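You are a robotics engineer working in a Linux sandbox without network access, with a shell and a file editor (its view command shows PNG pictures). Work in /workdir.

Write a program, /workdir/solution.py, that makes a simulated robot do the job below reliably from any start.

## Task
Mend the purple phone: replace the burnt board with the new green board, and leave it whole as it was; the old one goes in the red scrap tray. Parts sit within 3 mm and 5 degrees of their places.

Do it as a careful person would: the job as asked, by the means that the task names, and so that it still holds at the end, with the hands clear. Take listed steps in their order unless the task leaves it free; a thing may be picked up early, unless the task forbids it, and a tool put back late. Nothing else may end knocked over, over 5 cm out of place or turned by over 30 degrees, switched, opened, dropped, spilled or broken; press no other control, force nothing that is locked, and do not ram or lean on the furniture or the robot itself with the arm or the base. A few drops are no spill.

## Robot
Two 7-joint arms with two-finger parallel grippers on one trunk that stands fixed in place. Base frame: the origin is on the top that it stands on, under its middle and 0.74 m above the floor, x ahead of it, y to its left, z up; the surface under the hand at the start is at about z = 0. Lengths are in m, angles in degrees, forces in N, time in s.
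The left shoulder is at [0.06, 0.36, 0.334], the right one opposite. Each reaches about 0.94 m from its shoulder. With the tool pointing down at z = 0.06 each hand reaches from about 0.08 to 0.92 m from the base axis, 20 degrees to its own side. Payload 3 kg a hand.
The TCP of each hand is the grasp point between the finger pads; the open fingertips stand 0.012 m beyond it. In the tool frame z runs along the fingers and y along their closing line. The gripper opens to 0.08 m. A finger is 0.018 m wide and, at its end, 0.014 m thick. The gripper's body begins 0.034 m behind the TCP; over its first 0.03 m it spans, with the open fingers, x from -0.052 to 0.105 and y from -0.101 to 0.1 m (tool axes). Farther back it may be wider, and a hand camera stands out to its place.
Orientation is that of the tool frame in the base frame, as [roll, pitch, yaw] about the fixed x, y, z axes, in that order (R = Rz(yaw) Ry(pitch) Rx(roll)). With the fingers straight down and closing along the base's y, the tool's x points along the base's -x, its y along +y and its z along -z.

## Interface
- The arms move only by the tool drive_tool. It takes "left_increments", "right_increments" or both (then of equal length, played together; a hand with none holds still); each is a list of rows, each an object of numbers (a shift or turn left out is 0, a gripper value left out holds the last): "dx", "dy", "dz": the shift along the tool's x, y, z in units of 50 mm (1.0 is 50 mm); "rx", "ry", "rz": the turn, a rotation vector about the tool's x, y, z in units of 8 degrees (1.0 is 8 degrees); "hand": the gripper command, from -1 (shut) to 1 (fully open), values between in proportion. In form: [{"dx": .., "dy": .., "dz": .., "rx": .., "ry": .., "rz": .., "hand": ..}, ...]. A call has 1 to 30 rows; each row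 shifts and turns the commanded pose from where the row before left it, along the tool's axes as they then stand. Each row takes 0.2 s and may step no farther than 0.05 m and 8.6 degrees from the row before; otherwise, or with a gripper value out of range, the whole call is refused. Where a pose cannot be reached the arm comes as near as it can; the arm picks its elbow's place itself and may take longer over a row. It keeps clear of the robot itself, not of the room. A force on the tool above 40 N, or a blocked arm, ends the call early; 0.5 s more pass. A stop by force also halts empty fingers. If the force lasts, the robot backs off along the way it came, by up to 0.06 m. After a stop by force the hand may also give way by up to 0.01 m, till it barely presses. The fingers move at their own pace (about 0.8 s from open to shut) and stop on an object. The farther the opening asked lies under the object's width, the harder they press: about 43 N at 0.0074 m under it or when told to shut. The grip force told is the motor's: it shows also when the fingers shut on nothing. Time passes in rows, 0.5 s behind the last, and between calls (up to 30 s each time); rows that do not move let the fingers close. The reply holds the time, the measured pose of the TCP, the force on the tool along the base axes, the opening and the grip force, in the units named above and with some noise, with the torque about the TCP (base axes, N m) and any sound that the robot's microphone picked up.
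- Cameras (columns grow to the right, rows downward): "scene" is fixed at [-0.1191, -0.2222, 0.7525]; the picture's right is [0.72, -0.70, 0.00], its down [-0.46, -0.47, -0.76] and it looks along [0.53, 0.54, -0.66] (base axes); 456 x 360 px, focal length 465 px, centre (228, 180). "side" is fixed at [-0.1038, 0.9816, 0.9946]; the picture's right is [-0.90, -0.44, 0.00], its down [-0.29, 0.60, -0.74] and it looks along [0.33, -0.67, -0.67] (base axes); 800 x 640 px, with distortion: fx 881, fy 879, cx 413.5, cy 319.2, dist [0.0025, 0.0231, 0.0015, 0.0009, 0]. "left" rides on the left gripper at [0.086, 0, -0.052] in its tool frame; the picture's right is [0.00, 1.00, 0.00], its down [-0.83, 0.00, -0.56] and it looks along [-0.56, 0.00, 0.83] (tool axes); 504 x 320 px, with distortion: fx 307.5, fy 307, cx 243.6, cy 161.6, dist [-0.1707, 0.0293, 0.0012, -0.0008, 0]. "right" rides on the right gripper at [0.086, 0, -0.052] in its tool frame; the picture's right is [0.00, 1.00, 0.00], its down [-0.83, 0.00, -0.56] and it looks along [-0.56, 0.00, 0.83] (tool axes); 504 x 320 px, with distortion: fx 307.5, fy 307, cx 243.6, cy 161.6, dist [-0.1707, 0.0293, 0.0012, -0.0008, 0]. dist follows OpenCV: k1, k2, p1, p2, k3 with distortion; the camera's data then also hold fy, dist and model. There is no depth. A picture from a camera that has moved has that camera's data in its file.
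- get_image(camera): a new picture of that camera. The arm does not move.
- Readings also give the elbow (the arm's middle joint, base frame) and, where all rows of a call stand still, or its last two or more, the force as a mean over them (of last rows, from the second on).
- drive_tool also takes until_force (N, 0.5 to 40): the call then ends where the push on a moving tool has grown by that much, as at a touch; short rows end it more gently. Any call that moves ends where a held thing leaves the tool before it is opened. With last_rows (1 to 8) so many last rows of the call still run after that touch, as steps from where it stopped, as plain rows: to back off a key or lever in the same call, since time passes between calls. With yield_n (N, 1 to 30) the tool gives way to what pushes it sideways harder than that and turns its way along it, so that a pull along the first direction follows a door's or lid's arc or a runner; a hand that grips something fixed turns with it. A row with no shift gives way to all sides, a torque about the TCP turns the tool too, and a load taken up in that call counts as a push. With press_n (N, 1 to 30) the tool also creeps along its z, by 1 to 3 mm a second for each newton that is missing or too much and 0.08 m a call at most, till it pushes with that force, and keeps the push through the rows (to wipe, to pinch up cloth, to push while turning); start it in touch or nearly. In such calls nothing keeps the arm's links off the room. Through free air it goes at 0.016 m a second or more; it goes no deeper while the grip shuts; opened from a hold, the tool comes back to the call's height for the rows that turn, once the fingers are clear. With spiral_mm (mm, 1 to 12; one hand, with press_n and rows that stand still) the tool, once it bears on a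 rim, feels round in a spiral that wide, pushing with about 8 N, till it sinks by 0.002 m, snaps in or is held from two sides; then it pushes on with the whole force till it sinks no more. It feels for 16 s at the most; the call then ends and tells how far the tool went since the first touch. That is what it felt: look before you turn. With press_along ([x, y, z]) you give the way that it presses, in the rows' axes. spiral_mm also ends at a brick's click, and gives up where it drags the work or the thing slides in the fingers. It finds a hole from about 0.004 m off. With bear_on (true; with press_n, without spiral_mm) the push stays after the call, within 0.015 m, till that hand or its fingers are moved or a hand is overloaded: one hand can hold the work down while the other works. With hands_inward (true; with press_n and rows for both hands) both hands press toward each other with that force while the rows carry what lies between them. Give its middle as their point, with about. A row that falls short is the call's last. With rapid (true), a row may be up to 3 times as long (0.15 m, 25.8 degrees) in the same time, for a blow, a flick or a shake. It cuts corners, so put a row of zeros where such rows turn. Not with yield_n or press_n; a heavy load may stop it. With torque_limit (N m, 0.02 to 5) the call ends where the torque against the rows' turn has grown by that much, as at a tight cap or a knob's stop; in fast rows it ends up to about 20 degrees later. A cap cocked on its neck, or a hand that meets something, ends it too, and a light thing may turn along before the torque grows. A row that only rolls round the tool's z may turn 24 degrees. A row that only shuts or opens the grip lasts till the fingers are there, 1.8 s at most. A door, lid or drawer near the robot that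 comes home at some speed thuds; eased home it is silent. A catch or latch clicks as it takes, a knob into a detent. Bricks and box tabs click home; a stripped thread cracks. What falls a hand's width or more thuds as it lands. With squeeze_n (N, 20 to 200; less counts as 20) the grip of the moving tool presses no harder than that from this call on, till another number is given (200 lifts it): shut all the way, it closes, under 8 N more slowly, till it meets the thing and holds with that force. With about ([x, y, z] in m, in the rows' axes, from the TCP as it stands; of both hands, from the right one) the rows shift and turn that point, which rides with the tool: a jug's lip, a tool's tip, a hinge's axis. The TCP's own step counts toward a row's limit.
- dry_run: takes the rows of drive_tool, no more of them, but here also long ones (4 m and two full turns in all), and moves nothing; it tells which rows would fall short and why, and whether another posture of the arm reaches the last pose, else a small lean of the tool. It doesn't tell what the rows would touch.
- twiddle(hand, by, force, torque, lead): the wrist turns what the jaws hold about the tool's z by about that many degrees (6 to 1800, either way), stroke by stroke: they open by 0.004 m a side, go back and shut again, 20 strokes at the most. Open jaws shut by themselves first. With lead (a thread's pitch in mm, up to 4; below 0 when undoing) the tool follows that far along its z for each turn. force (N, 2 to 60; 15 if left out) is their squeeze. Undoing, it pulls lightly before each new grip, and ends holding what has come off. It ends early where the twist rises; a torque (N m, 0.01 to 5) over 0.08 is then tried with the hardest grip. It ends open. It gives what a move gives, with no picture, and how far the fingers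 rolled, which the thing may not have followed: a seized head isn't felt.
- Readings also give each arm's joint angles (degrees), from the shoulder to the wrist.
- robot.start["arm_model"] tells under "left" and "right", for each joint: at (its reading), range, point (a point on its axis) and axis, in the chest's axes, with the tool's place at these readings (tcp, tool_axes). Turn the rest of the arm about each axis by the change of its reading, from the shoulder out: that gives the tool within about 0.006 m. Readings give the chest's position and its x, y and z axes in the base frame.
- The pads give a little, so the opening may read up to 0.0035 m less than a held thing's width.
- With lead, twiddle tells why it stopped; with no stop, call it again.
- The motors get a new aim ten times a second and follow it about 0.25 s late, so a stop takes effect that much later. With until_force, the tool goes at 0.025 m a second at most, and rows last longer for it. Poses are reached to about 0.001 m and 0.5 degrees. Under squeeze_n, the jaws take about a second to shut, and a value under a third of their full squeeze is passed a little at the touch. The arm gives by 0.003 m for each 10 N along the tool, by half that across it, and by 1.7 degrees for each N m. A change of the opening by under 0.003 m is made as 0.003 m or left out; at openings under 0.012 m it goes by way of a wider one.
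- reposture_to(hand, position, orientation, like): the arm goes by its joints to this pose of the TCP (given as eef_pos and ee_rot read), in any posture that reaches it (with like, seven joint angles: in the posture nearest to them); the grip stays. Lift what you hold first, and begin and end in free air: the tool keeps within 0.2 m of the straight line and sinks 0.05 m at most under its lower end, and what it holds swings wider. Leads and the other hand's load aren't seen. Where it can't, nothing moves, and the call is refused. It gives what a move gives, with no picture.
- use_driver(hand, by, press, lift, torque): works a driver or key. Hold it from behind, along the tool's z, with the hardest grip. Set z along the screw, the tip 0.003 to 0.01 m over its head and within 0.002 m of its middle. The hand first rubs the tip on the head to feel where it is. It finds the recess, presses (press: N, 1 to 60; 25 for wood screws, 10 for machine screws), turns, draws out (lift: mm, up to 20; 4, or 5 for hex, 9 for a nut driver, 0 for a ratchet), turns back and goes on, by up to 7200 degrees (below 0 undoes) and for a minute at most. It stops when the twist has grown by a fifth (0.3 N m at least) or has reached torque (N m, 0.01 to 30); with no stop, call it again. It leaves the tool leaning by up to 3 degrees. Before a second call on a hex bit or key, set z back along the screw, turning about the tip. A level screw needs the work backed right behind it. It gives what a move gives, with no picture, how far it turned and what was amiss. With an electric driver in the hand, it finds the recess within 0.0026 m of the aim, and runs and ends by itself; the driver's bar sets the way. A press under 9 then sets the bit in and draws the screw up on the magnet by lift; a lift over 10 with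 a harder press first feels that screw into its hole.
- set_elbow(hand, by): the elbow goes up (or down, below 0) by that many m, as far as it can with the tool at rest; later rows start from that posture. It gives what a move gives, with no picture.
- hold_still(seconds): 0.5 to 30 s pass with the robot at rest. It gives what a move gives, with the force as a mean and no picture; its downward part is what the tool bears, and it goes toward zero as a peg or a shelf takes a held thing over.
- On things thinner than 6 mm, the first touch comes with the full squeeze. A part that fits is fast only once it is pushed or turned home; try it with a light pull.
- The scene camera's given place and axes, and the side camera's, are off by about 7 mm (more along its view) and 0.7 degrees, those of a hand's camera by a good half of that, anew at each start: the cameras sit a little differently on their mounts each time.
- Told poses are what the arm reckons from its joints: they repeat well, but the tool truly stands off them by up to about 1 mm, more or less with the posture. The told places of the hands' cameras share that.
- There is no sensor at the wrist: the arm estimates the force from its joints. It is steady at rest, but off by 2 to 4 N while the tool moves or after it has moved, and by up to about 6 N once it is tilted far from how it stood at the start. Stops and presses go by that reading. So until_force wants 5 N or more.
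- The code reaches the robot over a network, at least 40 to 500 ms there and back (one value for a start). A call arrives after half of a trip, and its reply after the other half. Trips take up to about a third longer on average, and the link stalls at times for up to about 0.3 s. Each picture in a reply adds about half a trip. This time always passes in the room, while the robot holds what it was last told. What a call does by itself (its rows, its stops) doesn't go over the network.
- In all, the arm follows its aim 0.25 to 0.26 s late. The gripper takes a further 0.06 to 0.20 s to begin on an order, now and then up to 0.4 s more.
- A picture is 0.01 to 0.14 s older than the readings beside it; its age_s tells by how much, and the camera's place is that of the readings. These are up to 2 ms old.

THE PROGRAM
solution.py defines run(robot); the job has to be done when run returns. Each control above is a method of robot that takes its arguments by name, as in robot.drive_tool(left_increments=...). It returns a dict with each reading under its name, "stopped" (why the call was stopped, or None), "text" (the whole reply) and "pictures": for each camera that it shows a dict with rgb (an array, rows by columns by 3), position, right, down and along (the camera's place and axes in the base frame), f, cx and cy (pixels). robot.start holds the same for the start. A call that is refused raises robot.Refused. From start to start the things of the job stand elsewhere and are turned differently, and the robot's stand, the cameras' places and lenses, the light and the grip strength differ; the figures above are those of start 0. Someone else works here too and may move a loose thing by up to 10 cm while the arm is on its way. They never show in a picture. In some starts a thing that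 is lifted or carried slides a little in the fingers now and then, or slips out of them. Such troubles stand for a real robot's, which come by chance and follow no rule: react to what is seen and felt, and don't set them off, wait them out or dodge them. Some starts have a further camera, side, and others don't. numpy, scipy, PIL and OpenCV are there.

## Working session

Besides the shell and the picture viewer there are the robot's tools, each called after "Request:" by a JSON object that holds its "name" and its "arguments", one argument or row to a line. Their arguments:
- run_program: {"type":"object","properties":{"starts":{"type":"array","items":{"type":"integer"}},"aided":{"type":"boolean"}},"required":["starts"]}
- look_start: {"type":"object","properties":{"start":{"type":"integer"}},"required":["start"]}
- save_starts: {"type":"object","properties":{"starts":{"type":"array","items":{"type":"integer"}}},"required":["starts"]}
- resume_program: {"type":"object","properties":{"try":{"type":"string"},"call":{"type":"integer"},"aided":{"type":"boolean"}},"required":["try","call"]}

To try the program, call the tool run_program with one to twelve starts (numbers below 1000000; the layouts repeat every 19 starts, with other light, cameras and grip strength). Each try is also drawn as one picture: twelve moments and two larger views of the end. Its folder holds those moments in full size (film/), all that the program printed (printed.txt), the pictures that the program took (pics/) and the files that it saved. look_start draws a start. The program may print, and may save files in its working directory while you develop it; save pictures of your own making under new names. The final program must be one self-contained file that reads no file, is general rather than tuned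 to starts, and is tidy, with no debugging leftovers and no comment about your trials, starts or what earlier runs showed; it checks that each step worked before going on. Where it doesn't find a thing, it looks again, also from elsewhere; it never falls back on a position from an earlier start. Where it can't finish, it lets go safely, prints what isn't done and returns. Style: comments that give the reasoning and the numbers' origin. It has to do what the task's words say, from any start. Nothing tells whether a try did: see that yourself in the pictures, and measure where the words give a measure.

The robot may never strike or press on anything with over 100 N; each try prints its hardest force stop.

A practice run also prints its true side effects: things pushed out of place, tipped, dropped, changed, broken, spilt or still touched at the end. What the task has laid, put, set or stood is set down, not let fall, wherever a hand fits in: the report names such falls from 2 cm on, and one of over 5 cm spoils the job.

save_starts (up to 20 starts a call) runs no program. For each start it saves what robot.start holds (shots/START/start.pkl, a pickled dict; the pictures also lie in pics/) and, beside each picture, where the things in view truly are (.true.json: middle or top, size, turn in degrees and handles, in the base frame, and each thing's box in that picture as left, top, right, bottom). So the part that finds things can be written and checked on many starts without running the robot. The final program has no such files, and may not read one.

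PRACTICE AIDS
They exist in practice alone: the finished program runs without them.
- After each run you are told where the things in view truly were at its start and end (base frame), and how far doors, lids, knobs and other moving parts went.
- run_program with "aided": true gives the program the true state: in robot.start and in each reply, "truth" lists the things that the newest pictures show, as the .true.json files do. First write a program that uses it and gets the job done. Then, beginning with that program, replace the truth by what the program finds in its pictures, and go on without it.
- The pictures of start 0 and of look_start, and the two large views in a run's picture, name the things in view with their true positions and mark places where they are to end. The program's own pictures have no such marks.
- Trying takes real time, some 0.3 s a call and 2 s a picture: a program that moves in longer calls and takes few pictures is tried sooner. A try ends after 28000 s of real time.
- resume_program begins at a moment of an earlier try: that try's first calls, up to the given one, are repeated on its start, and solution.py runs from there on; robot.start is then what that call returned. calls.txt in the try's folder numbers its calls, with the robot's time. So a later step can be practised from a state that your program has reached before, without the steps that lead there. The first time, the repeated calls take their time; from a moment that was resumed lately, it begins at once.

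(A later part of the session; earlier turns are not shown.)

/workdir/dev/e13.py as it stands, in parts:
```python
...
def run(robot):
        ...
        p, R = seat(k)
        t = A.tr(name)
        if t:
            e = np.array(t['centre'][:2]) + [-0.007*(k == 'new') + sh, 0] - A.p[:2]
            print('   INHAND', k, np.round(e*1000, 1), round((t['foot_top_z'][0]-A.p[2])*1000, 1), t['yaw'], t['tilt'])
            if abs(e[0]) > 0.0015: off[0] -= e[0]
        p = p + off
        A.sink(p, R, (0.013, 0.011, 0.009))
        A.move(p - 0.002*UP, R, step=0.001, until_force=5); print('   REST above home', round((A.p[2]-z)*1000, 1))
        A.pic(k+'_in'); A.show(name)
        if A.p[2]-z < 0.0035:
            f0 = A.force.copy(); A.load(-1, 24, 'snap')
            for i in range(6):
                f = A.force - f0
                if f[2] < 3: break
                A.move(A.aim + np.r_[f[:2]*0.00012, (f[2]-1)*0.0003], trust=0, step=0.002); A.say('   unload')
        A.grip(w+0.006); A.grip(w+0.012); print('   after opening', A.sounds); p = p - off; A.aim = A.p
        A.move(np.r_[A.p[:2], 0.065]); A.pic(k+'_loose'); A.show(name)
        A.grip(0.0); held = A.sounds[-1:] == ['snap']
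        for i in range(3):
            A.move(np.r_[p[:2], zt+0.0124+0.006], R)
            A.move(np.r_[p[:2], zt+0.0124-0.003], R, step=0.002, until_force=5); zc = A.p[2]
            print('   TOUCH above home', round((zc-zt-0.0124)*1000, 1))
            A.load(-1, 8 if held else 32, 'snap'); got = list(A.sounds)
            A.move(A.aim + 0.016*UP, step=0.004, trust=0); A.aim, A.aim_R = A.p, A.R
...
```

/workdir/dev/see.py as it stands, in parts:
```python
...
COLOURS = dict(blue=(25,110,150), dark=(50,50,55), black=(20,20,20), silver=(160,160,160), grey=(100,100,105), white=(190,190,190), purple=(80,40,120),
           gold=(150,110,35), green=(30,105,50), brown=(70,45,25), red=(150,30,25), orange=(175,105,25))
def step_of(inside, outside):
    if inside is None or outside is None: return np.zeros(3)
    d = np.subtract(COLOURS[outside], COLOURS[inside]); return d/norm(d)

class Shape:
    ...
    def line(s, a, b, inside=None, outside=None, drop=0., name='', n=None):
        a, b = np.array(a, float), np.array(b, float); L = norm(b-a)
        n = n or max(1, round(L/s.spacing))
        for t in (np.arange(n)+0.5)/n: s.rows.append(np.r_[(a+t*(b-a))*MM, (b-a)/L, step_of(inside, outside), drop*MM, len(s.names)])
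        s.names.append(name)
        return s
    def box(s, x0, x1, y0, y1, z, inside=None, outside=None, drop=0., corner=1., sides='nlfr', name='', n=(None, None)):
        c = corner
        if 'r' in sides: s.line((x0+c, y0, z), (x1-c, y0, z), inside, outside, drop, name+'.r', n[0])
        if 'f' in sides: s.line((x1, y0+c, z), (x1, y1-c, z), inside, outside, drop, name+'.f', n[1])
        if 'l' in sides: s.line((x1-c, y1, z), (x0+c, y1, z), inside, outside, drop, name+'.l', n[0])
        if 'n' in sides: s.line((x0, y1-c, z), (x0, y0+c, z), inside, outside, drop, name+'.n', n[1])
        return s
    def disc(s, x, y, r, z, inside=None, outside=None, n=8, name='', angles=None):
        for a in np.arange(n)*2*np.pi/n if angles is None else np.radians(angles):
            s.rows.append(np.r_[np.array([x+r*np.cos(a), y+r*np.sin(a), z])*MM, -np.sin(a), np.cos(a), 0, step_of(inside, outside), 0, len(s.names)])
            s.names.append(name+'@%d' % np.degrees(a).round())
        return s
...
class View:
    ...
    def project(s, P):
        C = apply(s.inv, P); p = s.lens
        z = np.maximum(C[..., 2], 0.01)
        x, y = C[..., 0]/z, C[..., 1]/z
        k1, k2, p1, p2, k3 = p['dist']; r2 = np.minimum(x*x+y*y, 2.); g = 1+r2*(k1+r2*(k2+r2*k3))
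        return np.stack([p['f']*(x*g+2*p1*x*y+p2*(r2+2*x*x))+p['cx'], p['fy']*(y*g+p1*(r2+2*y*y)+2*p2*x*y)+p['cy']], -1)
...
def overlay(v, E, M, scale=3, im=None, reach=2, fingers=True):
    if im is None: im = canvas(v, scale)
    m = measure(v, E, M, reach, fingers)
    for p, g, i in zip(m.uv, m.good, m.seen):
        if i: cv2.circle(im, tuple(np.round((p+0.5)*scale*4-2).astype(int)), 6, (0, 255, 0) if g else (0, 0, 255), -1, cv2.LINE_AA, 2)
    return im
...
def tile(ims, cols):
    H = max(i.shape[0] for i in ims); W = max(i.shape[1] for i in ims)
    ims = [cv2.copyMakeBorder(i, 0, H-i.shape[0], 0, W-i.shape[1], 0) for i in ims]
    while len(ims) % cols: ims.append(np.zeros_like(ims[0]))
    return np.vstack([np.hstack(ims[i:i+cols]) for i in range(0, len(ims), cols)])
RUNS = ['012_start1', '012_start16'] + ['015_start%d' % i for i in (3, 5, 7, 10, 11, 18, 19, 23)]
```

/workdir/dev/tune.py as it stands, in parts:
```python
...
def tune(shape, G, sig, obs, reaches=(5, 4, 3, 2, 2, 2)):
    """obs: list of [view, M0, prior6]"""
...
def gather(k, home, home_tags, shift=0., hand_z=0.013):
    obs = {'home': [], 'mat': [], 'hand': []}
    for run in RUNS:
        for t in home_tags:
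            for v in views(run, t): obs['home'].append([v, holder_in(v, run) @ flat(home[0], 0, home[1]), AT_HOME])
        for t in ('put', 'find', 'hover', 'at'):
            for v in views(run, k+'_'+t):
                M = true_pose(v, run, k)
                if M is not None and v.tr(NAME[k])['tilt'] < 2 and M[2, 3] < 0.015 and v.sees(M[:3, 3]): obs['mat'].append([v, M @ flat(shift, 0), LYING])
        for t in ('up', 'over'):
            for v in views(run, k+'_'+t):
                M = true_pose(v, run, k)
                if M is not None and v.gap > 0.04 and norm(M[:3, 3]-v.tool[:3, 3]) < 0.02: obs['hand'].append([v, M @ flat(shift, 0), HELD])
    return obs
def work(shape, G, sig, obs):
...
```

View /workdir/tmp/a.png

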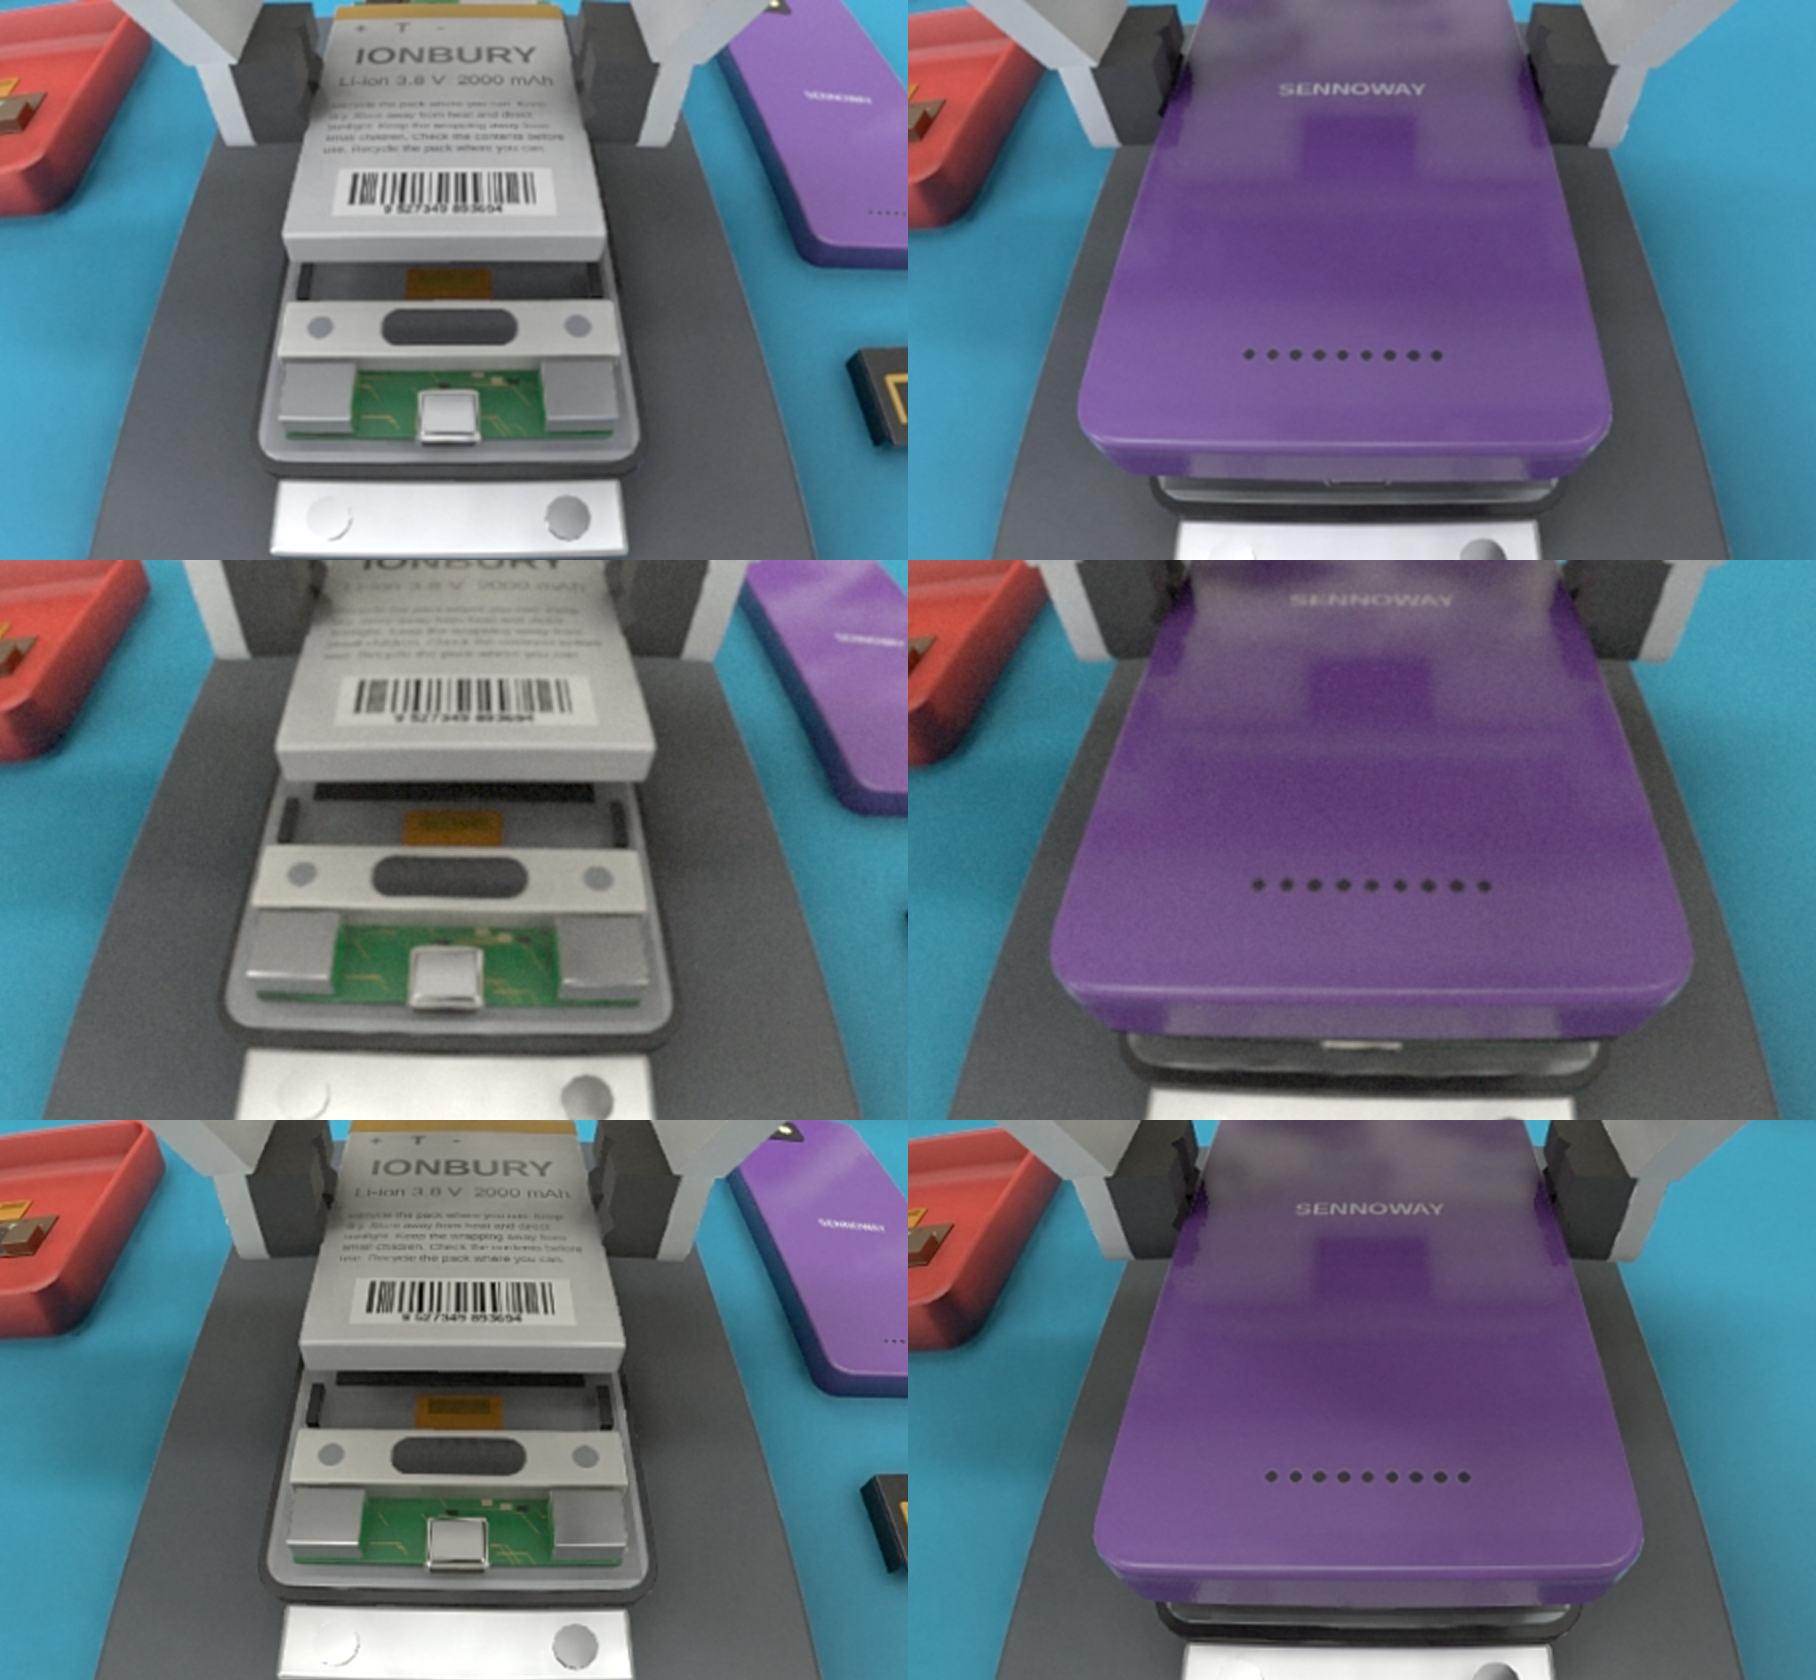

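View /workdir/tmp/b.png

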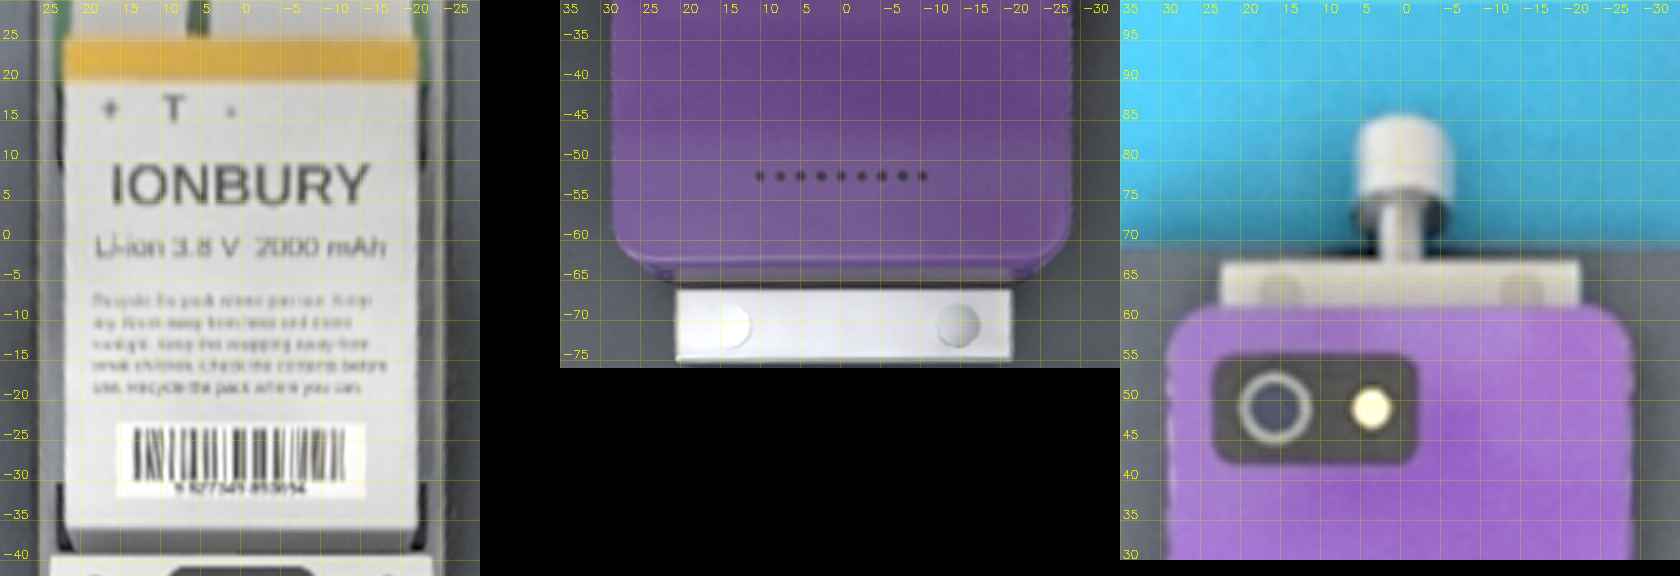

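```bash
cd /workdir; cat > tmp/t2.py <<'E'
import sys; sys.path.insert(0,'/workdir/dev')
from tune import *
def battery(g):
    s = Shape(); z = g['z']
    s.box(g['n'],g['s'],-g['W'],g['W'],z,'silver','dark',drop=g['drop'],sides='lr',name='out',n=(22,0))
    s.line((g['n'],21,z),(g['n'],-21,z),'silver','dark',name='crease',n=16)
    s.line((g['n'],21,z-g['drop']),(g['n'],-21,z-g['drop']),name='foot',n=16)
    s.line((g['s'],21,z),(g['s'],-21,z),'gold','silver',name='stripe.n',n=12)
    s.line((g['f'],-21,z),(g['f'],21,z),'gold','blue',name='stripe.f',n=12)
    s.box(g['l0'],g['l1'],-g['lw'],g['lw'],z,'white','silver',sides='lr',name='label',n=(5,0))
    s.line((g['b'],-12,z),(g['b'],12,z),'dark','white',name='bars',n=12)
    return s
G=dict(z=6.,n=-30.,s=26.,f=31.,W=22.,drop=5.5,l0=-26.,l1=-16.8,lw=15.5,b=-17.6)
g,gr=work(battery,G,dict(l0=.01,l1=.01),gather('battery',(-.006,.032),('battery_pre','battery_open')))
def cover(g):
    s = Shape(); z = g['z']
    s.box(-63,g['f'],-g['W'],g['W'],z,'purple','dark',drop=g['drop'],corner=9,sides='lr',name='out',n=(36,0))
    s.line((g['f'],-20,z),(g['f'],20,z),'purple','grey',name='out.f',n=12)
    s.line((g['n'],20,g['zn']),(g['n'],-20,g['zn']),'purple','dark',name='foot',n=16)
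    s.box(g['w0'], g['w1'], g['wy0'], g['wy1'], g['zt'], 'black', 'purple', corner=2.5, n=(4,8), name='win')
    for i in range(-4,5): s.disc(g['dx'],i*g['dp'],g['dr'],g['zt'],'black','purple',n=4,name='dot')
    return s
G=dict(z=9.2,f=62.7,W=29.,drop=9.,n=-63.,zn=0.,w0=42.,w1=56.2,wy0=-2.45,wy1=23.45,zt=10.,dx=-52.,dp=2.55,dr=.65)
g,gr=work(cover,G,{},gather('cover',(0,.030),('calib','cover_pre','cover_open')))
def board(g, old=False):
    s = Shape(); z = g['z']; pcb = 'brown' if old else 'green'; metal = 'orange' if old else 'silver'
    s.line((g['f'],-22,z),(g['f'],-8,z),pcb,'grey',name='pcb.f',n=6).line((g['f'],8,z),(g['f'],22,z),pcb,'grey',name='pcb.f2',n=6)
    s.line((g['n'],22,g['zn']),(g['n'],6,g['zn']),name='pcb.n',n=6).line((g['n'],-6,g['zn']),(g['n'],-22,g['zn']),name='pcb.n2',n=6)
    s.box(g['f'],g['ff'],-g['fw'],g['fw'],g['fz'],'orange','blue',sides='lrf',name='flex',n=(4,6))
    s.line((g['f'],6,z),(g['f'],-6,z),'orange',pcb,name='flex.n',n=6)
    s.line((g['p'],4.5,g['pz']),(g['p'],-4.5,g['pz']),'white','dark',name='pad',n=5)
    s.box(g['b0'],g['b1'],g['bi'],g['bo'],g['bz'],metal,pcb,drop=g['bd'],name='bl',sides='fr',n=(5,5))
    s.box(g['b0'],g['b1'],-g['bo'],-g['bi'],g['bz'],metal,pcb,drop=g['bd'],name='br',sides='fl',n=(5,5))
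    s.box(g['b0'],g['b1'],-g['bo'],g['bo'],g['bz'],drop=g['bz']-.3,name='bo',sides='lr',n=(4,5))
    s.box(-8.5,g['q1'],-g['qw'],g['qw'],g['qz'],'black' if old else 'silver',pcb,drop=g['qd'],sides='lrf',name='port',n=(3,4))
    return s
G=dict(z=1.2,f=12.3,n=-7.3,zn=0.,ff=22.,fw=7.,fz=1.,p=18.2,pz=1.3,b0=-5.5,b1=3.5,bi=13.,bo=23.,bz=5.7,bd=4.3,q1=-1.5,qw=4.3,qz=4.5,qd=3.)
g,gr=work(board,G,dict(b0=.01),gather('new',(-.051,.031),('new_done',),-.007))
g,gr=work(lambda g: board(g,True),G,dict(b0=.01),gather('old',(-.051,.031),('old_pre','old_open'),-.007))
E
time python tmp/t2.py
```

```text
{'z': 6.17, 'n': -30.25, 's': 25.4, 'f': 30.84, 'W': 21.91, 'drop': 5.23, 'l0': -26.0, 'l1': -16.8, 'lw': 15.5, 'b': -17.89}
home 20 mean [ 0.   -0.02  0.01  0.   -0.01 -0.  ] sd [0.04 0.06 0.01 0.   0.01 0.01]
mat 39 mean [-0.59 -0.08 -0.09  0.   -0.    0.16] sd [0.29 0.44 0.1  0.01 0.02 0.29]
hand 19 mean [-0.48 -0.16  0.05  0.01 -0.44  0.19] sd [0.33 0.41 0.4  0.37 0.37 0.34]
           home                   mat                    hand                  
out.r       96% 100% +0.11 s 76    98% 100% -0.04 s 90    52%  89% -0.05 s 68  
out.l       96% 100% +0.08 s 70    98%  99% -0.01 s 86    60%  86% -0.04 s 55  
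crease     100% 100% +0.06 s 62    99% 100% -0.06 s 88   100%  99% +0.06 s 35  
foot       100%  58% +0.20 s 81    99%  90% -0.15 s 17   100%  99% +0.06 s 69  
stripe.n    65%  98% -0.21 s 38    84% 100% +0.08 s 46    31% 100% +0.04 s 34  
stripe.f    50% 100% +0.02 s 19    76% 100% -0.01 s 42   -                     
label.r    100% 100% +0.07 s 22   100% 100% -0.02 s 27   100% 100% +0.04 s 23  
label.l    100% 100% +0.02 s 22   100% 100% -0.15 s 28   100% 100% +0.00 s 21  
bars       100% 100% +0.14 s 48   100% 100% -0.25 s 66   100% 100% +0.14 s 50  
{'z': 9.14, 'f': 62.34, 'W': 29.02, 'drop': 7.76, 'n': -63.17, 'zn': 1.51, 'w0': 41.84, 'w1': 56.05, 'wy0': -2.45, 'wy1': 23.38, 'zt': 10.23, 'dx': -52.08, 'dp': 2.53, 'dr': 0.58}
home 60 mean [-0.    0.    0.    0.   -0.    0.01] sd [0.06 0.06 0.01 0.   0.01 0.04]
mat 37 mean [ 0.02 -0.11 -0.02  0.   -0.01 -0.01] sd [0.23 0.23 0.11 0.01 0.02 0.27]
hand 19 mean [ 0.12 -0.19 -0.07  0.08  0.11  0.06] sd [0.3  0.35 0.38 0.22 0.19 0.24]
           home                   mat                    hand                  
out.r       94%  94% +0.03 s 25    91%  92% +0.06 s 20    52%  84% -0.02 s 22  
out.l       94%  96% +0.06 s 27    92%  91% +0.08 s 18    54%  85% -0.01 s 22  
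out.f       79%  74% +0.01 s 16    75%  88% -0.04 s 17   -                     
foot       100%  85% -0.02 s 22   100%   3% -1.01 s  0   100%  98% +0.09 s 28  
win.r       82%  99% -0.05 s 45    75% 100% +0.04 s 36   -                     
win.f       79%  97% -0.01 s 50    75% 100% +0.01 s 45   -                     
win.l       82%  98% +0.03 s 46    75% 100% -0.05 s 39   -                     
win.n       83%  98% -0.03 s 49    75% 100% +0.08 s 36   -                     
dot        100%  97% -0.01 s 22   100% 100% -0.06 s 33   100% 100% +0.05 s 34  
{'z': 1.31, 'f': 12.34, 'n': -7.08, 'zn': 0.47, 'ff': 22.77, 'fw': 7.0, 'fz': 1.01, 'p': 18.67, 'pz': 1.21, 'b0': -5.5, 'b1': 2.28, 'bi': 13.09, 'bo': 22.85, 'bz': 5.83, 'bd': 0.63, 'q1': -1.34, 'qw': 4.13, 'qz': 4.4, 'qd': 2.12}
home 9 mean [ 0.    0.02  0.01 -0.   -0.   -0.  ] sd [0.05 0.04 0.01 0.   0.   0.01]
mat 31 mean [-0.27 -0.01 -0.02 -0.    0.    0.31] sd [0.47 0.59 0.03 0.   0.01 1.02]
hand 7 mean [0.06 0.03 0.04 0.65 0.18 0.05] sd [0.31 0.25 0.59 1.31 0.32 0.1 ]
           home                   mat                    hand                  
pcb.f      100%  72% +0.89 s 19   100%  72% -0.03 s 38   100%  33% -0.08 s  6  
pcb.f2     100%  75% +0.83 s 21   100%  74% +0.01 s 38   100%  33% +0.02 s  3  
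pcb.n      100% 100% +0.33 s 29   100%  61% -0.14 s 26   100%  80% +0.01 s 16  
pcb.n2     100%  94% +0.42 s 27   100%  56% -0.14 s 21   100%  85% -0.05 s 17  
flex.r     100%  66% -0.01 s 13    99%  69% -0.09 s 14   100% 100% +0.29 s 13  
flex.f     100%  75% -0.19 s 21    96%  70% +0.03 s 41    85% 100% +0.03 s 22  
flex.l     100%  66% -0.04 s 13    99%  69% -0.07 s 14   100% 100% +0.28 s 13  
flex.n     100% 100% +0.03 s 20   100%  70% +0.13 s 23   100% 100% +0.07 s 16  
pad        100%  77% -0.02 s 30   100%  73% +0.07 s 15   100% 100% +0.05 s 31  
bl.r       100%  77% -0.23 s 59   100%  70% +0.01 s 55   100% 100% -0.16 s 64  
bl.f       100%  66% +0.08 s 53   100%  74% -0.01 s 47   100% 100% +0.07 s 53  
br.f       100%  73% +0.09 s 56   100%  69% +0.02 s 44   100% 100% -0.01 s 53  
br.l       100%  75% -0.01 s 61   100%  72% +0.08 s 54   100% 100% -0.00 s 67  
bo.r       100%  77% +0.26 s 54   100%  60% -0.13 s 13   -                     
bo.l       100%  77% +0.24 s 49   100%  49% -0.05 s  9    35%  70% -0.69 s 39  
port.r     100%  77% -0.01 s 77   100%  69% -0.00 s 69   100%  85% +0.32 s 86  
port.f     100%  72% +0.05 s 79   100%  82% +0.03 s 74   100% 100% -0.04 s 92  
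port.l     100%  77% +0.23 s 79   100%  67% -0.26 s 73   100%  90% +0.04 s 82  
{'z': 1.02, 'f': 12.9, 'n': -6.9, 'zn': 0.3, 'ff': 22.05, 'fw': 7.01, 'fz': 1.48, 'p': 18.58, 'pz': 1.33, 'b0': -5.5, 'b1': 0.48, 'bi': 13.29, 'bo': 22.54, 'bz': 8.19, 'bd': 3.41, 'q1': -1.13, 'qw': 4.3, 'qz': 3.98, 'qd': 2.99}
home 20 mean [-0.  0.  0. -0. -0. -0.] sd [0.07 0.05 0.02 0.   0.   0.  ]
mat 8 mean [-0.57 -0.14 -0.04 -0.    0.01  0.1 ] sd [0.34 0.19 0.01 0.   0.   0.42]
hand 10 mean [ 0.01 -0.19  0.08  0.07  0.47 -0.08] sd [0.77 0.28 0.3  0.16 1.63 0.37]
           home                   mat                    hand                  
pcb.f      100%  87% +0.41 s 18   100%  18% -0.49 s  3   100%  28% -0.10 s  4  
pcb.f2     100%  86% +0.53 s 19   -                      100%  33% -0.02 s  2  
pcb.n      100% 100% +0.13 s 29   100%  97% -0.13 s 21   100%  86% -0.08 s 13  
pcb.n2     100% 100% +0.06 s 30   100%  97% -0.12 s 25   100%  78% -0.06 s 16  
flex.r      98% 100% +0.02 s 14   -                      100% 100% +0.19 s 13  
flex.f      90% 100% -0.02 s 21   100%  27% -0.38 s  5    90% 100% +0.04 s 22  
flex.l      98% 100% -0.17 s 14   -                      100% 100% +0.17 s 14  
flex.n     100%  99% +0.27 s 20   100%  95% +0.35 s 27   100%  90% +0.14 s 15  
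pad        100% 100% -0.01 s 31   100% 100% -0.03 s 20   100% 100% +0.07 s 34  
bl.r       100%  99% -0.08 s 24   100% 100% +0.06 s 27   100%  96% -0.05 s 19  
bl.f       100%  11% -1.05 s  4   100%  85% -0.09 s 10   -                     
br.f       100%  19% -0.59 s  5   100%  42% -0.18 s  6   -                     
br.l       100%  96% +0.00 s 19   100%  92% +0.36 s 11   100%  96% +0.01 s 17  
bo.r       100%  50% -0.04 s 19   100%  96% -0.33 s 14    55%  22% -0.18 s  6  
bo.l       100%  52% +0.23 s 26   100% 100% -0.47 s 14    52%  28% -1.18 s  7  
port.r     100% 100% -0.05 s 18   100% 100% +0.11 s 21   100% 100% -0.04 s 17  
port.f     100% 100% -0.04 s 22   100% 100% +0.03 s 21   100%  90% -0.02 s 21  
port.l     100% 100% +0.05 s 30   100% 100% +0.08 s 36   100% 100% +0.02 s 27  
real	0m26.249s
user	0m26.012s
sys	0m0.408s
```

```bash
cd /workdir; python - <<'E'
s=open('dev/see.py').read()
s=s.replace('''    if inside is None or outside is None: return np.zeros(3)
    d = np.subtract(COLOURS[outside], COLOURS[inside]); return d/norm(d)''','''    if inside is None: return np.zeros(3)
    d = np.subtract(COLOURS[outside] if outside else np.mean(COLOURS[inside]), COLOURS[inside]); return d/norm(d)''')
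open('dev/see.py','w').write(s)
s=open('dev/tune.py').read()
s=s.replace("    for run in RUNS:\n        for t in home_tags","    for run in RUNS:\n        if k == 'new' and run == '015_start11': continue\n        for t in home_tags")
open('dev/tune.py','w').write(s)
E
cat > tmp/t3.py <<'E'
import sys; sys.path.insert(0,'/workdir/dev')
from tune import *
def cover(g):
    s = Shape(); z = g['z']
    s.box(-63,g['f'],-g['W'],g['W'],z,'purple',drop=g['drop'],corner=9,sides='lr',name='out',n=(36,0))
    s.line((g['f'],-20,z),(g['f'],20,z),'purple',name='out.f',n=12)
    s.line((g['n'],20,g['zn']),(g['n'],-20,g['zn']),'purple',name='foot',n=16)
    s.box(g['w0'], g['w1'], g['wy0'], g['wy1'], g['zt'], 'black', 'purple', corner=2.5, n=(4,8), name='win')
    for i in range(-4,5): s.disc(g['dx'],i*g['dp'],g['dr'],g['zt'],'black','purple',n=4,name='dot')
    return s
G=dict(z=9.2,f=62.7,W=29.,drop=9.,n=-63.,zn=0.,w0=42.,w1=56.2,wy0=-2.45,wy1=23.45,zt=10.,dx=-52.,dp=2.55,dr=.65)
g,gr=work(cover,G,{},gather('cover',(0,.030),('calib','cover_pre','cover_open')))
def board(g, old=False):
    s = Shape(); z = g['z']; pcb = 'brown' if old else 'green'; metal = 'orange' if old else 'silver'
    s.line((g['f'],-22,z),(g['f'],-8,z),pcb,name='pcb.f',n=6).line((g['f'],8,z),(g['f'],22,z),pcb,name='pcb.f2',n=6)
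    s.line((g['n'],22,g['zn']),(g['n'],6,g['zn']),name='pcb.n',n=6).line((g['n'],-6,g['zn']),(g['n'],-22,g['zn']),name='pcb.n2',n=6)
    s.box(g['f'],g['ff'],-g['fw'],g['fw'],g['fz'],'orange',sides='lrf',name='flex',n=(4,6))
    s.line((g['fn'],6,z),(g['fn'],-6,z),'orange',pcb,name='flex.n',n=6)
    s.line((g['p'],4.5,g['pz']),(g['p'],-4.5,g['pz']),'white','dark',name='pad',n=5)
    s.box(g['b0'],g['b1'],g['bi'],g['bo'],g['bz'],metal,pcb,drop=g['bd'],name='bl',sides='fr',n=(5,5))
    s.box(g['b0'],g['b1'],-g['bo'],-g['bi'],g['bz'],metal,pcb,drop=g['bd'],name='br',sides='fl',n=(5,5))
    s.box(g['b0'],g['b1'],-g['bo'],g['bo'],g['bz'],drop=g['bz']-.3,name='bo',sides='lr',n=(4,5))
    s.box(-8.5,g['q1'],-g['qw'],g['qw'],g['qz'],'black' if old else 'silver',pcb,drop=g['qd'],sides='lrf',name='port',n=(3,4))
    return s
G=dict(z=1.2,f=12.6,fn=12.6,n=-7.1,zn=0.4,ff=22.5,fw=7.,fz=1.,p=18.6,pz=1.3,b0=-5.5,b1=2.3,bi=13.1,bo=23.,bz=5.8,bd=.6,q1=-1.3,qw=4.2,qz=4.4,qd=2.)
g,gr=work(board,G,dict(b0=.01),gather('new',(-.051,.031),('new_done','speaker_over'),-.007))
ims=[]
for v,M in gr['mat'][::2][:12]:
    c=v.project(M[:3,3]).round().astype(int); im=overlay(v,board(g).E,M,3)
    ims.append(im[max(c[1]*3-130,0):c[1]*3+130,max(c[0]*3-230,0):c[0]*3+230][::-1,::-1].copy())
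cv2.imwrite('tmp/a.png',tile(ims,4))
E
time python tmp/t3.py
```

```text
{'z': 9.34, 'f': 62.45, 'W': 28.78, 'drop': 7.99, 'n': -64.21, 'zn': 4.42, 'w0': 41.81, 'w1': 56.03, 'wy0': -2.45, 'wy1': 23.38, 'zt': 10.26, 'dx': -52.12, 'dp': 2.53, 'dr': 0.58}
home 60 mean [-0.    0.    0.    0.    0.    0.01] sd [0.05 0.05 0.01 0.   0.01 0.03]
mat 37 mean [ 0.05 -0.11 -0.04  0.   -0.   -0.01] sd [0.23 0.23 0.06 0.   0.02 0.28]
hand 19 mean [ 0.1  -0.17  0.01  0.09  0.12  0.09] sd [0.31 0.33 0.29 0.21 0.26 0.24]
           home                   mat                    hand                  
out.r       94%  78% -0.00 s 10    91%  57% -0.33 s  7    53%  76% -0.02 s  9  
out.l       94%  82% +0.13 s 10    91%  54% -0.12 s  7    56%  72% -0.01 s  9  
out.f       79%  96% -0.05 s 11    75%  64% -0.19 s  7   -                     
foot       100%  15% +0.10 s  3   -                      100%  25% -0.12 s  6  
win.r       82%  99% -0.03 s 45    75% 100% +0.01 s 36   -                     
win.f       79%  97% -0.01 s 50    75% 100% +0.04 s 45   -                     
win.l       82%  98% +0.03 s 46    75% 100% -0.02 s 39   -                     
win.n       83%  98% -0.04 s 48    75% 100% +0.06 s 36   -                     
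dot        100%  97% -0.01 s 22   100% 100% -0.06 s 33   100% 100% +0.06 s 34  
{'z': 1.24, 'f': 12.32, 'fn': 12.28, 'n': -7.11, 'zn': 0.39, 'ff': 22.79, 'fw': 6.99, 'fz': 0.92, 'p': 18.75, 'pz': 1.08, 'b0': -5.5, 'b1': 2.33, 'bi': 12.99, 'bo': 22.9, 'bz': 5.71, 'bd': -0.01, 'q1': -1.25, 'qw': 4.18, 'qz': 4.24, 'qd': 1.51}
home 16 mean [ 0.    0.01  0.   -0.   -0.   -0.  ] sd [0.04 0.03 0.01 0.   0.   0.01]
mat 22 mean [-0.22 -0.03 -0.03 -0.    0.   -0.1 ] sd [0.29 0.3  0.03 0.   0.01 0.36]
hand 7 mean [0.21 0.03 0.03 0.63 0.16 0.04] sd [0.35 0.25 0.56 1.28 0.31 0.09]
           home                   mat                    hand                  
pcb.f      100%  29% +0.31 s  5   100%  70% -0.08 s  8   100%  11% +0.00 s  5  
pcb.f2     100%  19% +0.21 s  5   100%  58% -0.03 s  7   -                     
pcb.n      100%  98% +0.11 s 27   100%  87% -0.13 s 39   100%  78% -0.03 s 16  
pcb.n2     100%  94% +0.22 s 26   100%  80% -0.15 s 33   100%  85% +0.00 s 17  
flex.r     100%  60% +0.11 s 10    98% 100% -0.08 s 21   100% 100% +0.31 s 12  
flex.f     100%  42% -0.05 s  7    95% 100% +0.01 s 44    85% 100% +0.02 s 20  
flex.l     100%  62% -0.02 s 11    98% 100% -0.04 s 22   100% 100% +0.35 s 12  
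flex.n     100%  88% -0.13 s 19   100% 100% +0.05 s 27   100% 100% +0.04 s 16  
pad        100%  75% -0.02 s 33   100%  93% +0.10 s 17   100% 100% +0.07 s 31  
bl.r       100%  81% -0.17 s 46   100% 100% +0.05 s 62   100% 100% -0.15 s 61  
bl.f       100%  73% +0.04 s 27   100%  98% -0.03 s 54   100% 100% +0.06 s 53  
br.f       100%  75% +0.18 s 29   100%  97% -0.01 s 51   100% 100% -0.01 s 53  
br.l       100%  83% +0.07 s 35   100% 100% +0.07 s 60   100% 100% +0.00 s 68  
bo.r       100%  76% +0.23 s 20   100%  86% -0.18 s 18   -                     
bo.l       100%  75% +0.23 s 16   100%  68% -0.10 s 14    32%  55% -0.76 s 38  
port.r     100%  81% +0.14 s 75   100%  98% -0.03 s 90   100%  90% +0.16 s 86  
port.f     100%  64% +0.21 s 59   100% 100% -0.04 s 84   100% 100% -0.04 s 92  
port.l     100%  79% +0.22 s 70   100%  96% -0.30 s 82   100%  95% -0.08 s 82  
real	0m22.112s
user	0m21.929s
sys	0m0.359s
```

View /workdir/tmp/a.png

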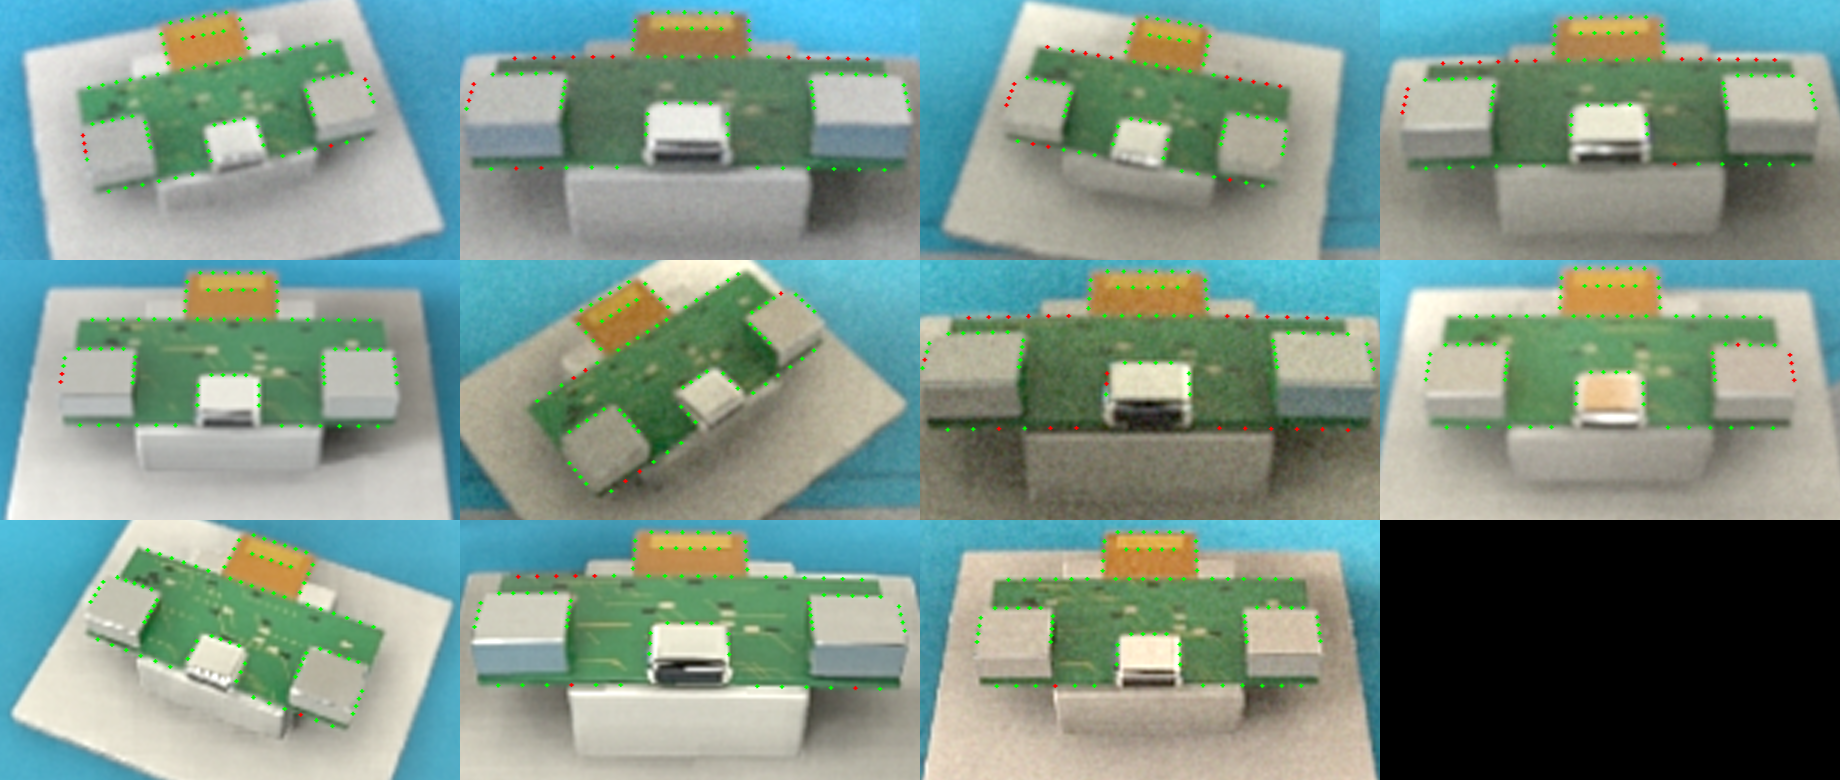

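```bash
cd /workdir; ls runs/015_start10 | grep -v -E 'pkl|png' ; head -5 runs/015_start10/calls.txt; for r in 3 5 7 10 18 19; do echo == $r; grep -E "LOAD|after opening|sounds|heard|REST|TOUCH" runs/015_start$r/printed.txt | sed -E "s/^ +//; s/^(LOAD -?1 \[[^]]*\]).* ([^ ]+ [^ ]+ [^ ]+)$/\1 \2/; s/^(grip [a-z]+|unload|up).*(heard: [a-z, ]+).*/\1 \2/; s/ above home//; s/after opening/open/" | tr '\n' ';' | cut -c1-1500; echo; done
```

```text
calls.txt
film
pics
printed.txt
solution.py
1 1.1 s drive_tool
2 4.4 s drive_tool
3 5.6 s drive_tool
4 8.3 s drive_tool
5 10.7 s reposture_to
== 3
LOAD 1 ['pop'] 4.7:[0, 0, 0];grip aerial heard: pop;LOAD 1 [] 7.0:[0, 0, 0];LOAD 1 ['pop'] 5.6:[0, 0, -2];LOAD 1 ['pop'] 3.9:[1, 0, 0];LOAD 1 ['pop'] 5.5:[-1, 3, -2];REST 1.7;LOAD -1 ['snap'] -1.4:[-4, -3, 19];open ['snap'];TOUCH -0.1;LOAD -1 [] -0.1:[-1, -2, 8];sounds [];REST 1.9;LOAD -1 ['snap'] -1.3:[-2, -2, 25];open ['snap'];TOUCH 0.2;LOAD -1 [] -0.1:[-2, -5, 13];sounds [];REST 2.0;LOAD -1 ['snap'] -1.4:[-2, -2, 19];open ['snap'];TOUCH 0.4;LOAD -1 [] -0.1:[-2, 0, 12];sounds [];REST 1.1;LOAD -1 ['snap'] -1.1:[-3, -2, 14];open ['snap'];TOUCH 0.5;LOAD -1 [] -0.1:[0, -3, 12];sounds [];REST 1.5;LOAD -1 ['snap'] -1.5:[0, -2, 12];open ['snap'];TOUCH 0.0;LOAD -1 [] -0.1:[-1, -2, 12];sounds [];

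== 5
LOAD 1 ['pop'] 5.3:[-1, 0, -1];LOAD 1 ['pop'] 4.6:[0, -3, -1];LOAD 1 ['pop'] 6.5:[0, 0, -1];LOAD 1 ['pop'] 4.7:[0, 2, 0];LOAD 1 ['pop'] 4.5:[0, 0, -4];REST 2.6;LOAD -1 [] -2.3:[-1, -4, 27];open [];TOUCH 1.2;LOAD -1 ['snap'] -1.9:[0, -4, 26];sounds ['snap'];REST 3.5;open ['snap'];TOUCH 1.5;LOAD -1 [] -0.4:[0, -2, 12];sounds [];REST 3.8;open [];TOUCH 1.8;LOAD -1 ['snap'] -1.5:[0, -4, 19];sounds ['snap'];REST 1.7;LOAD -1 ['snap', 'snap'] -1.5:[-1, -3, 26];open ['snap', 'snap'];TOUCH 0.6;LOAD -1 [] -0.2:[-1, -3, 12];sounds [];REST 0.6;LOAD -1 ['snap'] -0.4:[-3, -2, 20];open ['snap'];TOUCH -0.2;LOAD -1 [] -0.2:[-2, 0, 11];sounds [];

== 7
LOAD 1 ['pop'] 5.0:[-1, 2, -2];LOAD 1 ['pop'] 5.1:[-2, -2, -1];LOAD 1 ['pop'] 6.2:[-1, 0, -2];LOAD 1 ['pop'] 2.1:[-1, 0, -2];LOAD 1 ['pop'] 4.4:[0, 0, -1];REST 1.9;LOAD -1 ['snap'] -1.4:[-1, -2, 10];open ['snap'];TOUCH -0.4;LOAD -1 [] -0.1:[-1, -1, 9];sounds [];REST 1.5;LOAD -1 ['snap'] -1.0:[-2, -3, 6];open ['snap'];TOUCH 0.0;LOAD -1 [] -0.1:[-2, -2, 12];sounds [];REST 2.1;LOAD -1 ['snap'] -1.6:[-2, 0, 20];open ['snap'];TOUCH 0.2;LOAD -1 [] -0.1:[-1, -1, 8];sounds [];REST 5.3;open [];TOUCH 1.4;LOAD -1 ['snap'] -1.6:[-1, -2, 14];sounds ['snap'];REST 1.4;LOAD -1 ['snap'] -1.3:[1, -2, 14];open ['snap'];TOUCH -0.3;LOAD -1 [] -0.1:[-2, -3, 10];sounds [];

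== 10
LOAD 1 ['pop'] 6.1:[0, 0, -2];LOAD 1 ['pop'] 3.9:[-1, 0, 0];LOAD 1 ['pop'] 3.0:[0, -1, -1];LOAD 1 ['pop'] 1.9:[0, -2, -2];LOAD 1 [] 6.6:[2, 2, -16];SHORT [0.274 0.13  0.057] | t 153.8 [0.2727, 0.131, 0.0617] [179.9, 0.0, -179.7] F [0.9, 0.7, 0.8] gap 0.0448 37.6 ['heard: pop'];REST 1.3;LOAD -1 ['snap'] -1.0:[1, -3, 16];open ['snap'];TOUCH -0.5;LOAD -1 [] -0.3:[-2, -3, 10];sounds [];REST 0.2;LOAD -1 ['snap'] -0.2:[-1, -4, 18];unload heard: pop;open ['snap', 'pop'];SHORT [0.2805 0.0518 0.0464] | t 247.5 [0.281, 0.0518, 0.049] [-180.0, -0.1, 178.7] F [0.0, 0.7, 1.0] gap 0.0 28.0 ['heard: snap', 'stopped in row 5 (right hand): the force on the tool changed by as much as was asked; the commanded pose now l'];TOUCH -0.4;LOAD -1 [] -0.2:[-1, -3, 32];sounds [];TOUCH -0.2;LOAD -1 [] -0.2:[-1, -3, 33];sounds [];TOUCH -0.4;LOAD -1 [] -0.2:[-1, -3, 34];sounds [];REST 0.7;LOAD -1 ['snap'] -1.1:[-1, -2, 20];open ['snap'];TOUCH 0.0;LOAD -1 [] -0.1:[-1, -1, 9];sounds [];REST 6.2;open [];TOUCH 4.1;LOAD -1 ['snap'] -4.2:[-2, -2, 13];sounds ['snap'];REST 1.7;LOAD -1 [] -0.5:[-1, -1, 24];open [];TOUCH 0.8;LOAD -1 ['snap'] -1.5:[-2, 0, 16];sounds ['snap'];

== 18
LOAD 1 ['pop'] 7.5:[0, -3, -2];LOAD 1 ['pop'] 2.7:[-1, -1, -2];LOAD 1 ['pop'] 7.4:[0, 2, -2];LOAD 1 ['pop'] 3.6:[0, -1, -1];LOAD 1 [] 6.5:[3, 0, -14];up heard: pop;REST 1.6;LOAD -1 ['snap'] -1.2:[-1, -1, 10];open ['snap'];TOUCH -0.4;LOAD -1 [] -0.3:[-1, -2, 12];sounds [];REST 1.5;LOAD -1 [] -1.3:[-2, -2, 25];open [];TOUCH -0.3;LOAD -1 ['snap'] -0.1:[0, -1, 12];sounds ['snap'];REST 1.3;LOAD -1 ['snap'] -0.9:[-3, -4, 18];open ['snap'];TOUCH 0.1;LOAD -1 [] 0.0:[-1, -1, 8];sounds [];REST 5.3;open [];TOUCH 1.3;LOAD -1 ['snap'] -1.4:[-1, -3, 13];sounds ['snap'];REST 0.8;LOAD -1 ['snap'] -1.2:[-1, -2, 20];open ['snap'];TOUCH -0.5;LOAD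 -1 [] -0.2:[-1, -2, 12];sounds [];

== 19
LOAD 1 ['pop'] 5.9:[1, 1, 1];LOAD 1 ['pop'] 3.3:[-3, -1, -2];LOAD 1 ['pop'] 5.6:[4, -2, -4];LOAD 1 ['pop'] 2.6:[1, -1, 1];LOAD 1 [] 6.3:[0, 0, -14];up heard: pop;REST 0.9;LOAD -1 [] -0.1:[0, -1, 9];open [];TOUCH 1.1;LOAD -1 ['snap'] -1.7:[-1, -2, 25];sounds ['snap'];REST 4.5;open ['snap'];SHORT [0.2805 0.1    0.0464] | t 210.8 [0.2808, 0.1006, 0.0501] [180.0, 0.2, 179.7] F [0.3, -0.9, -2.7] gap 0.0 24.7 ['heard: snap', 'stopped in row 5 (right hand): the force on the tool changed by as much as was asked; the commanded pose now l'];TOUCH 0.7;LOAD -1 [] -0.8:[-2, -3, 10];sounds [];REST 1.7;LOAD -1 ['snap'] -1.5:[-2, -4, 17];open ['snap'];TOUCH 0.5;LOAD -1 [] -0.1:[-1, -2, 11];sounds [];REST 5.8;open [];TOUCH 1.9;LOAD -1 ['snap'] -1.2:[-1, 1, 14];sounds ['snap', 'pop', 'pop'];TOUCH 1.5;LOAD -1 ['snap'] -1.1:[0, -2, 13];sounds ['snap'];REST 1.7;LOAD -1 ['snap'] -1.4:[1, -2, 16];open ['snap'];TOUCH 0.0;LOAD -1 [] -0.2:[0, -2, 11];sounds [];
```

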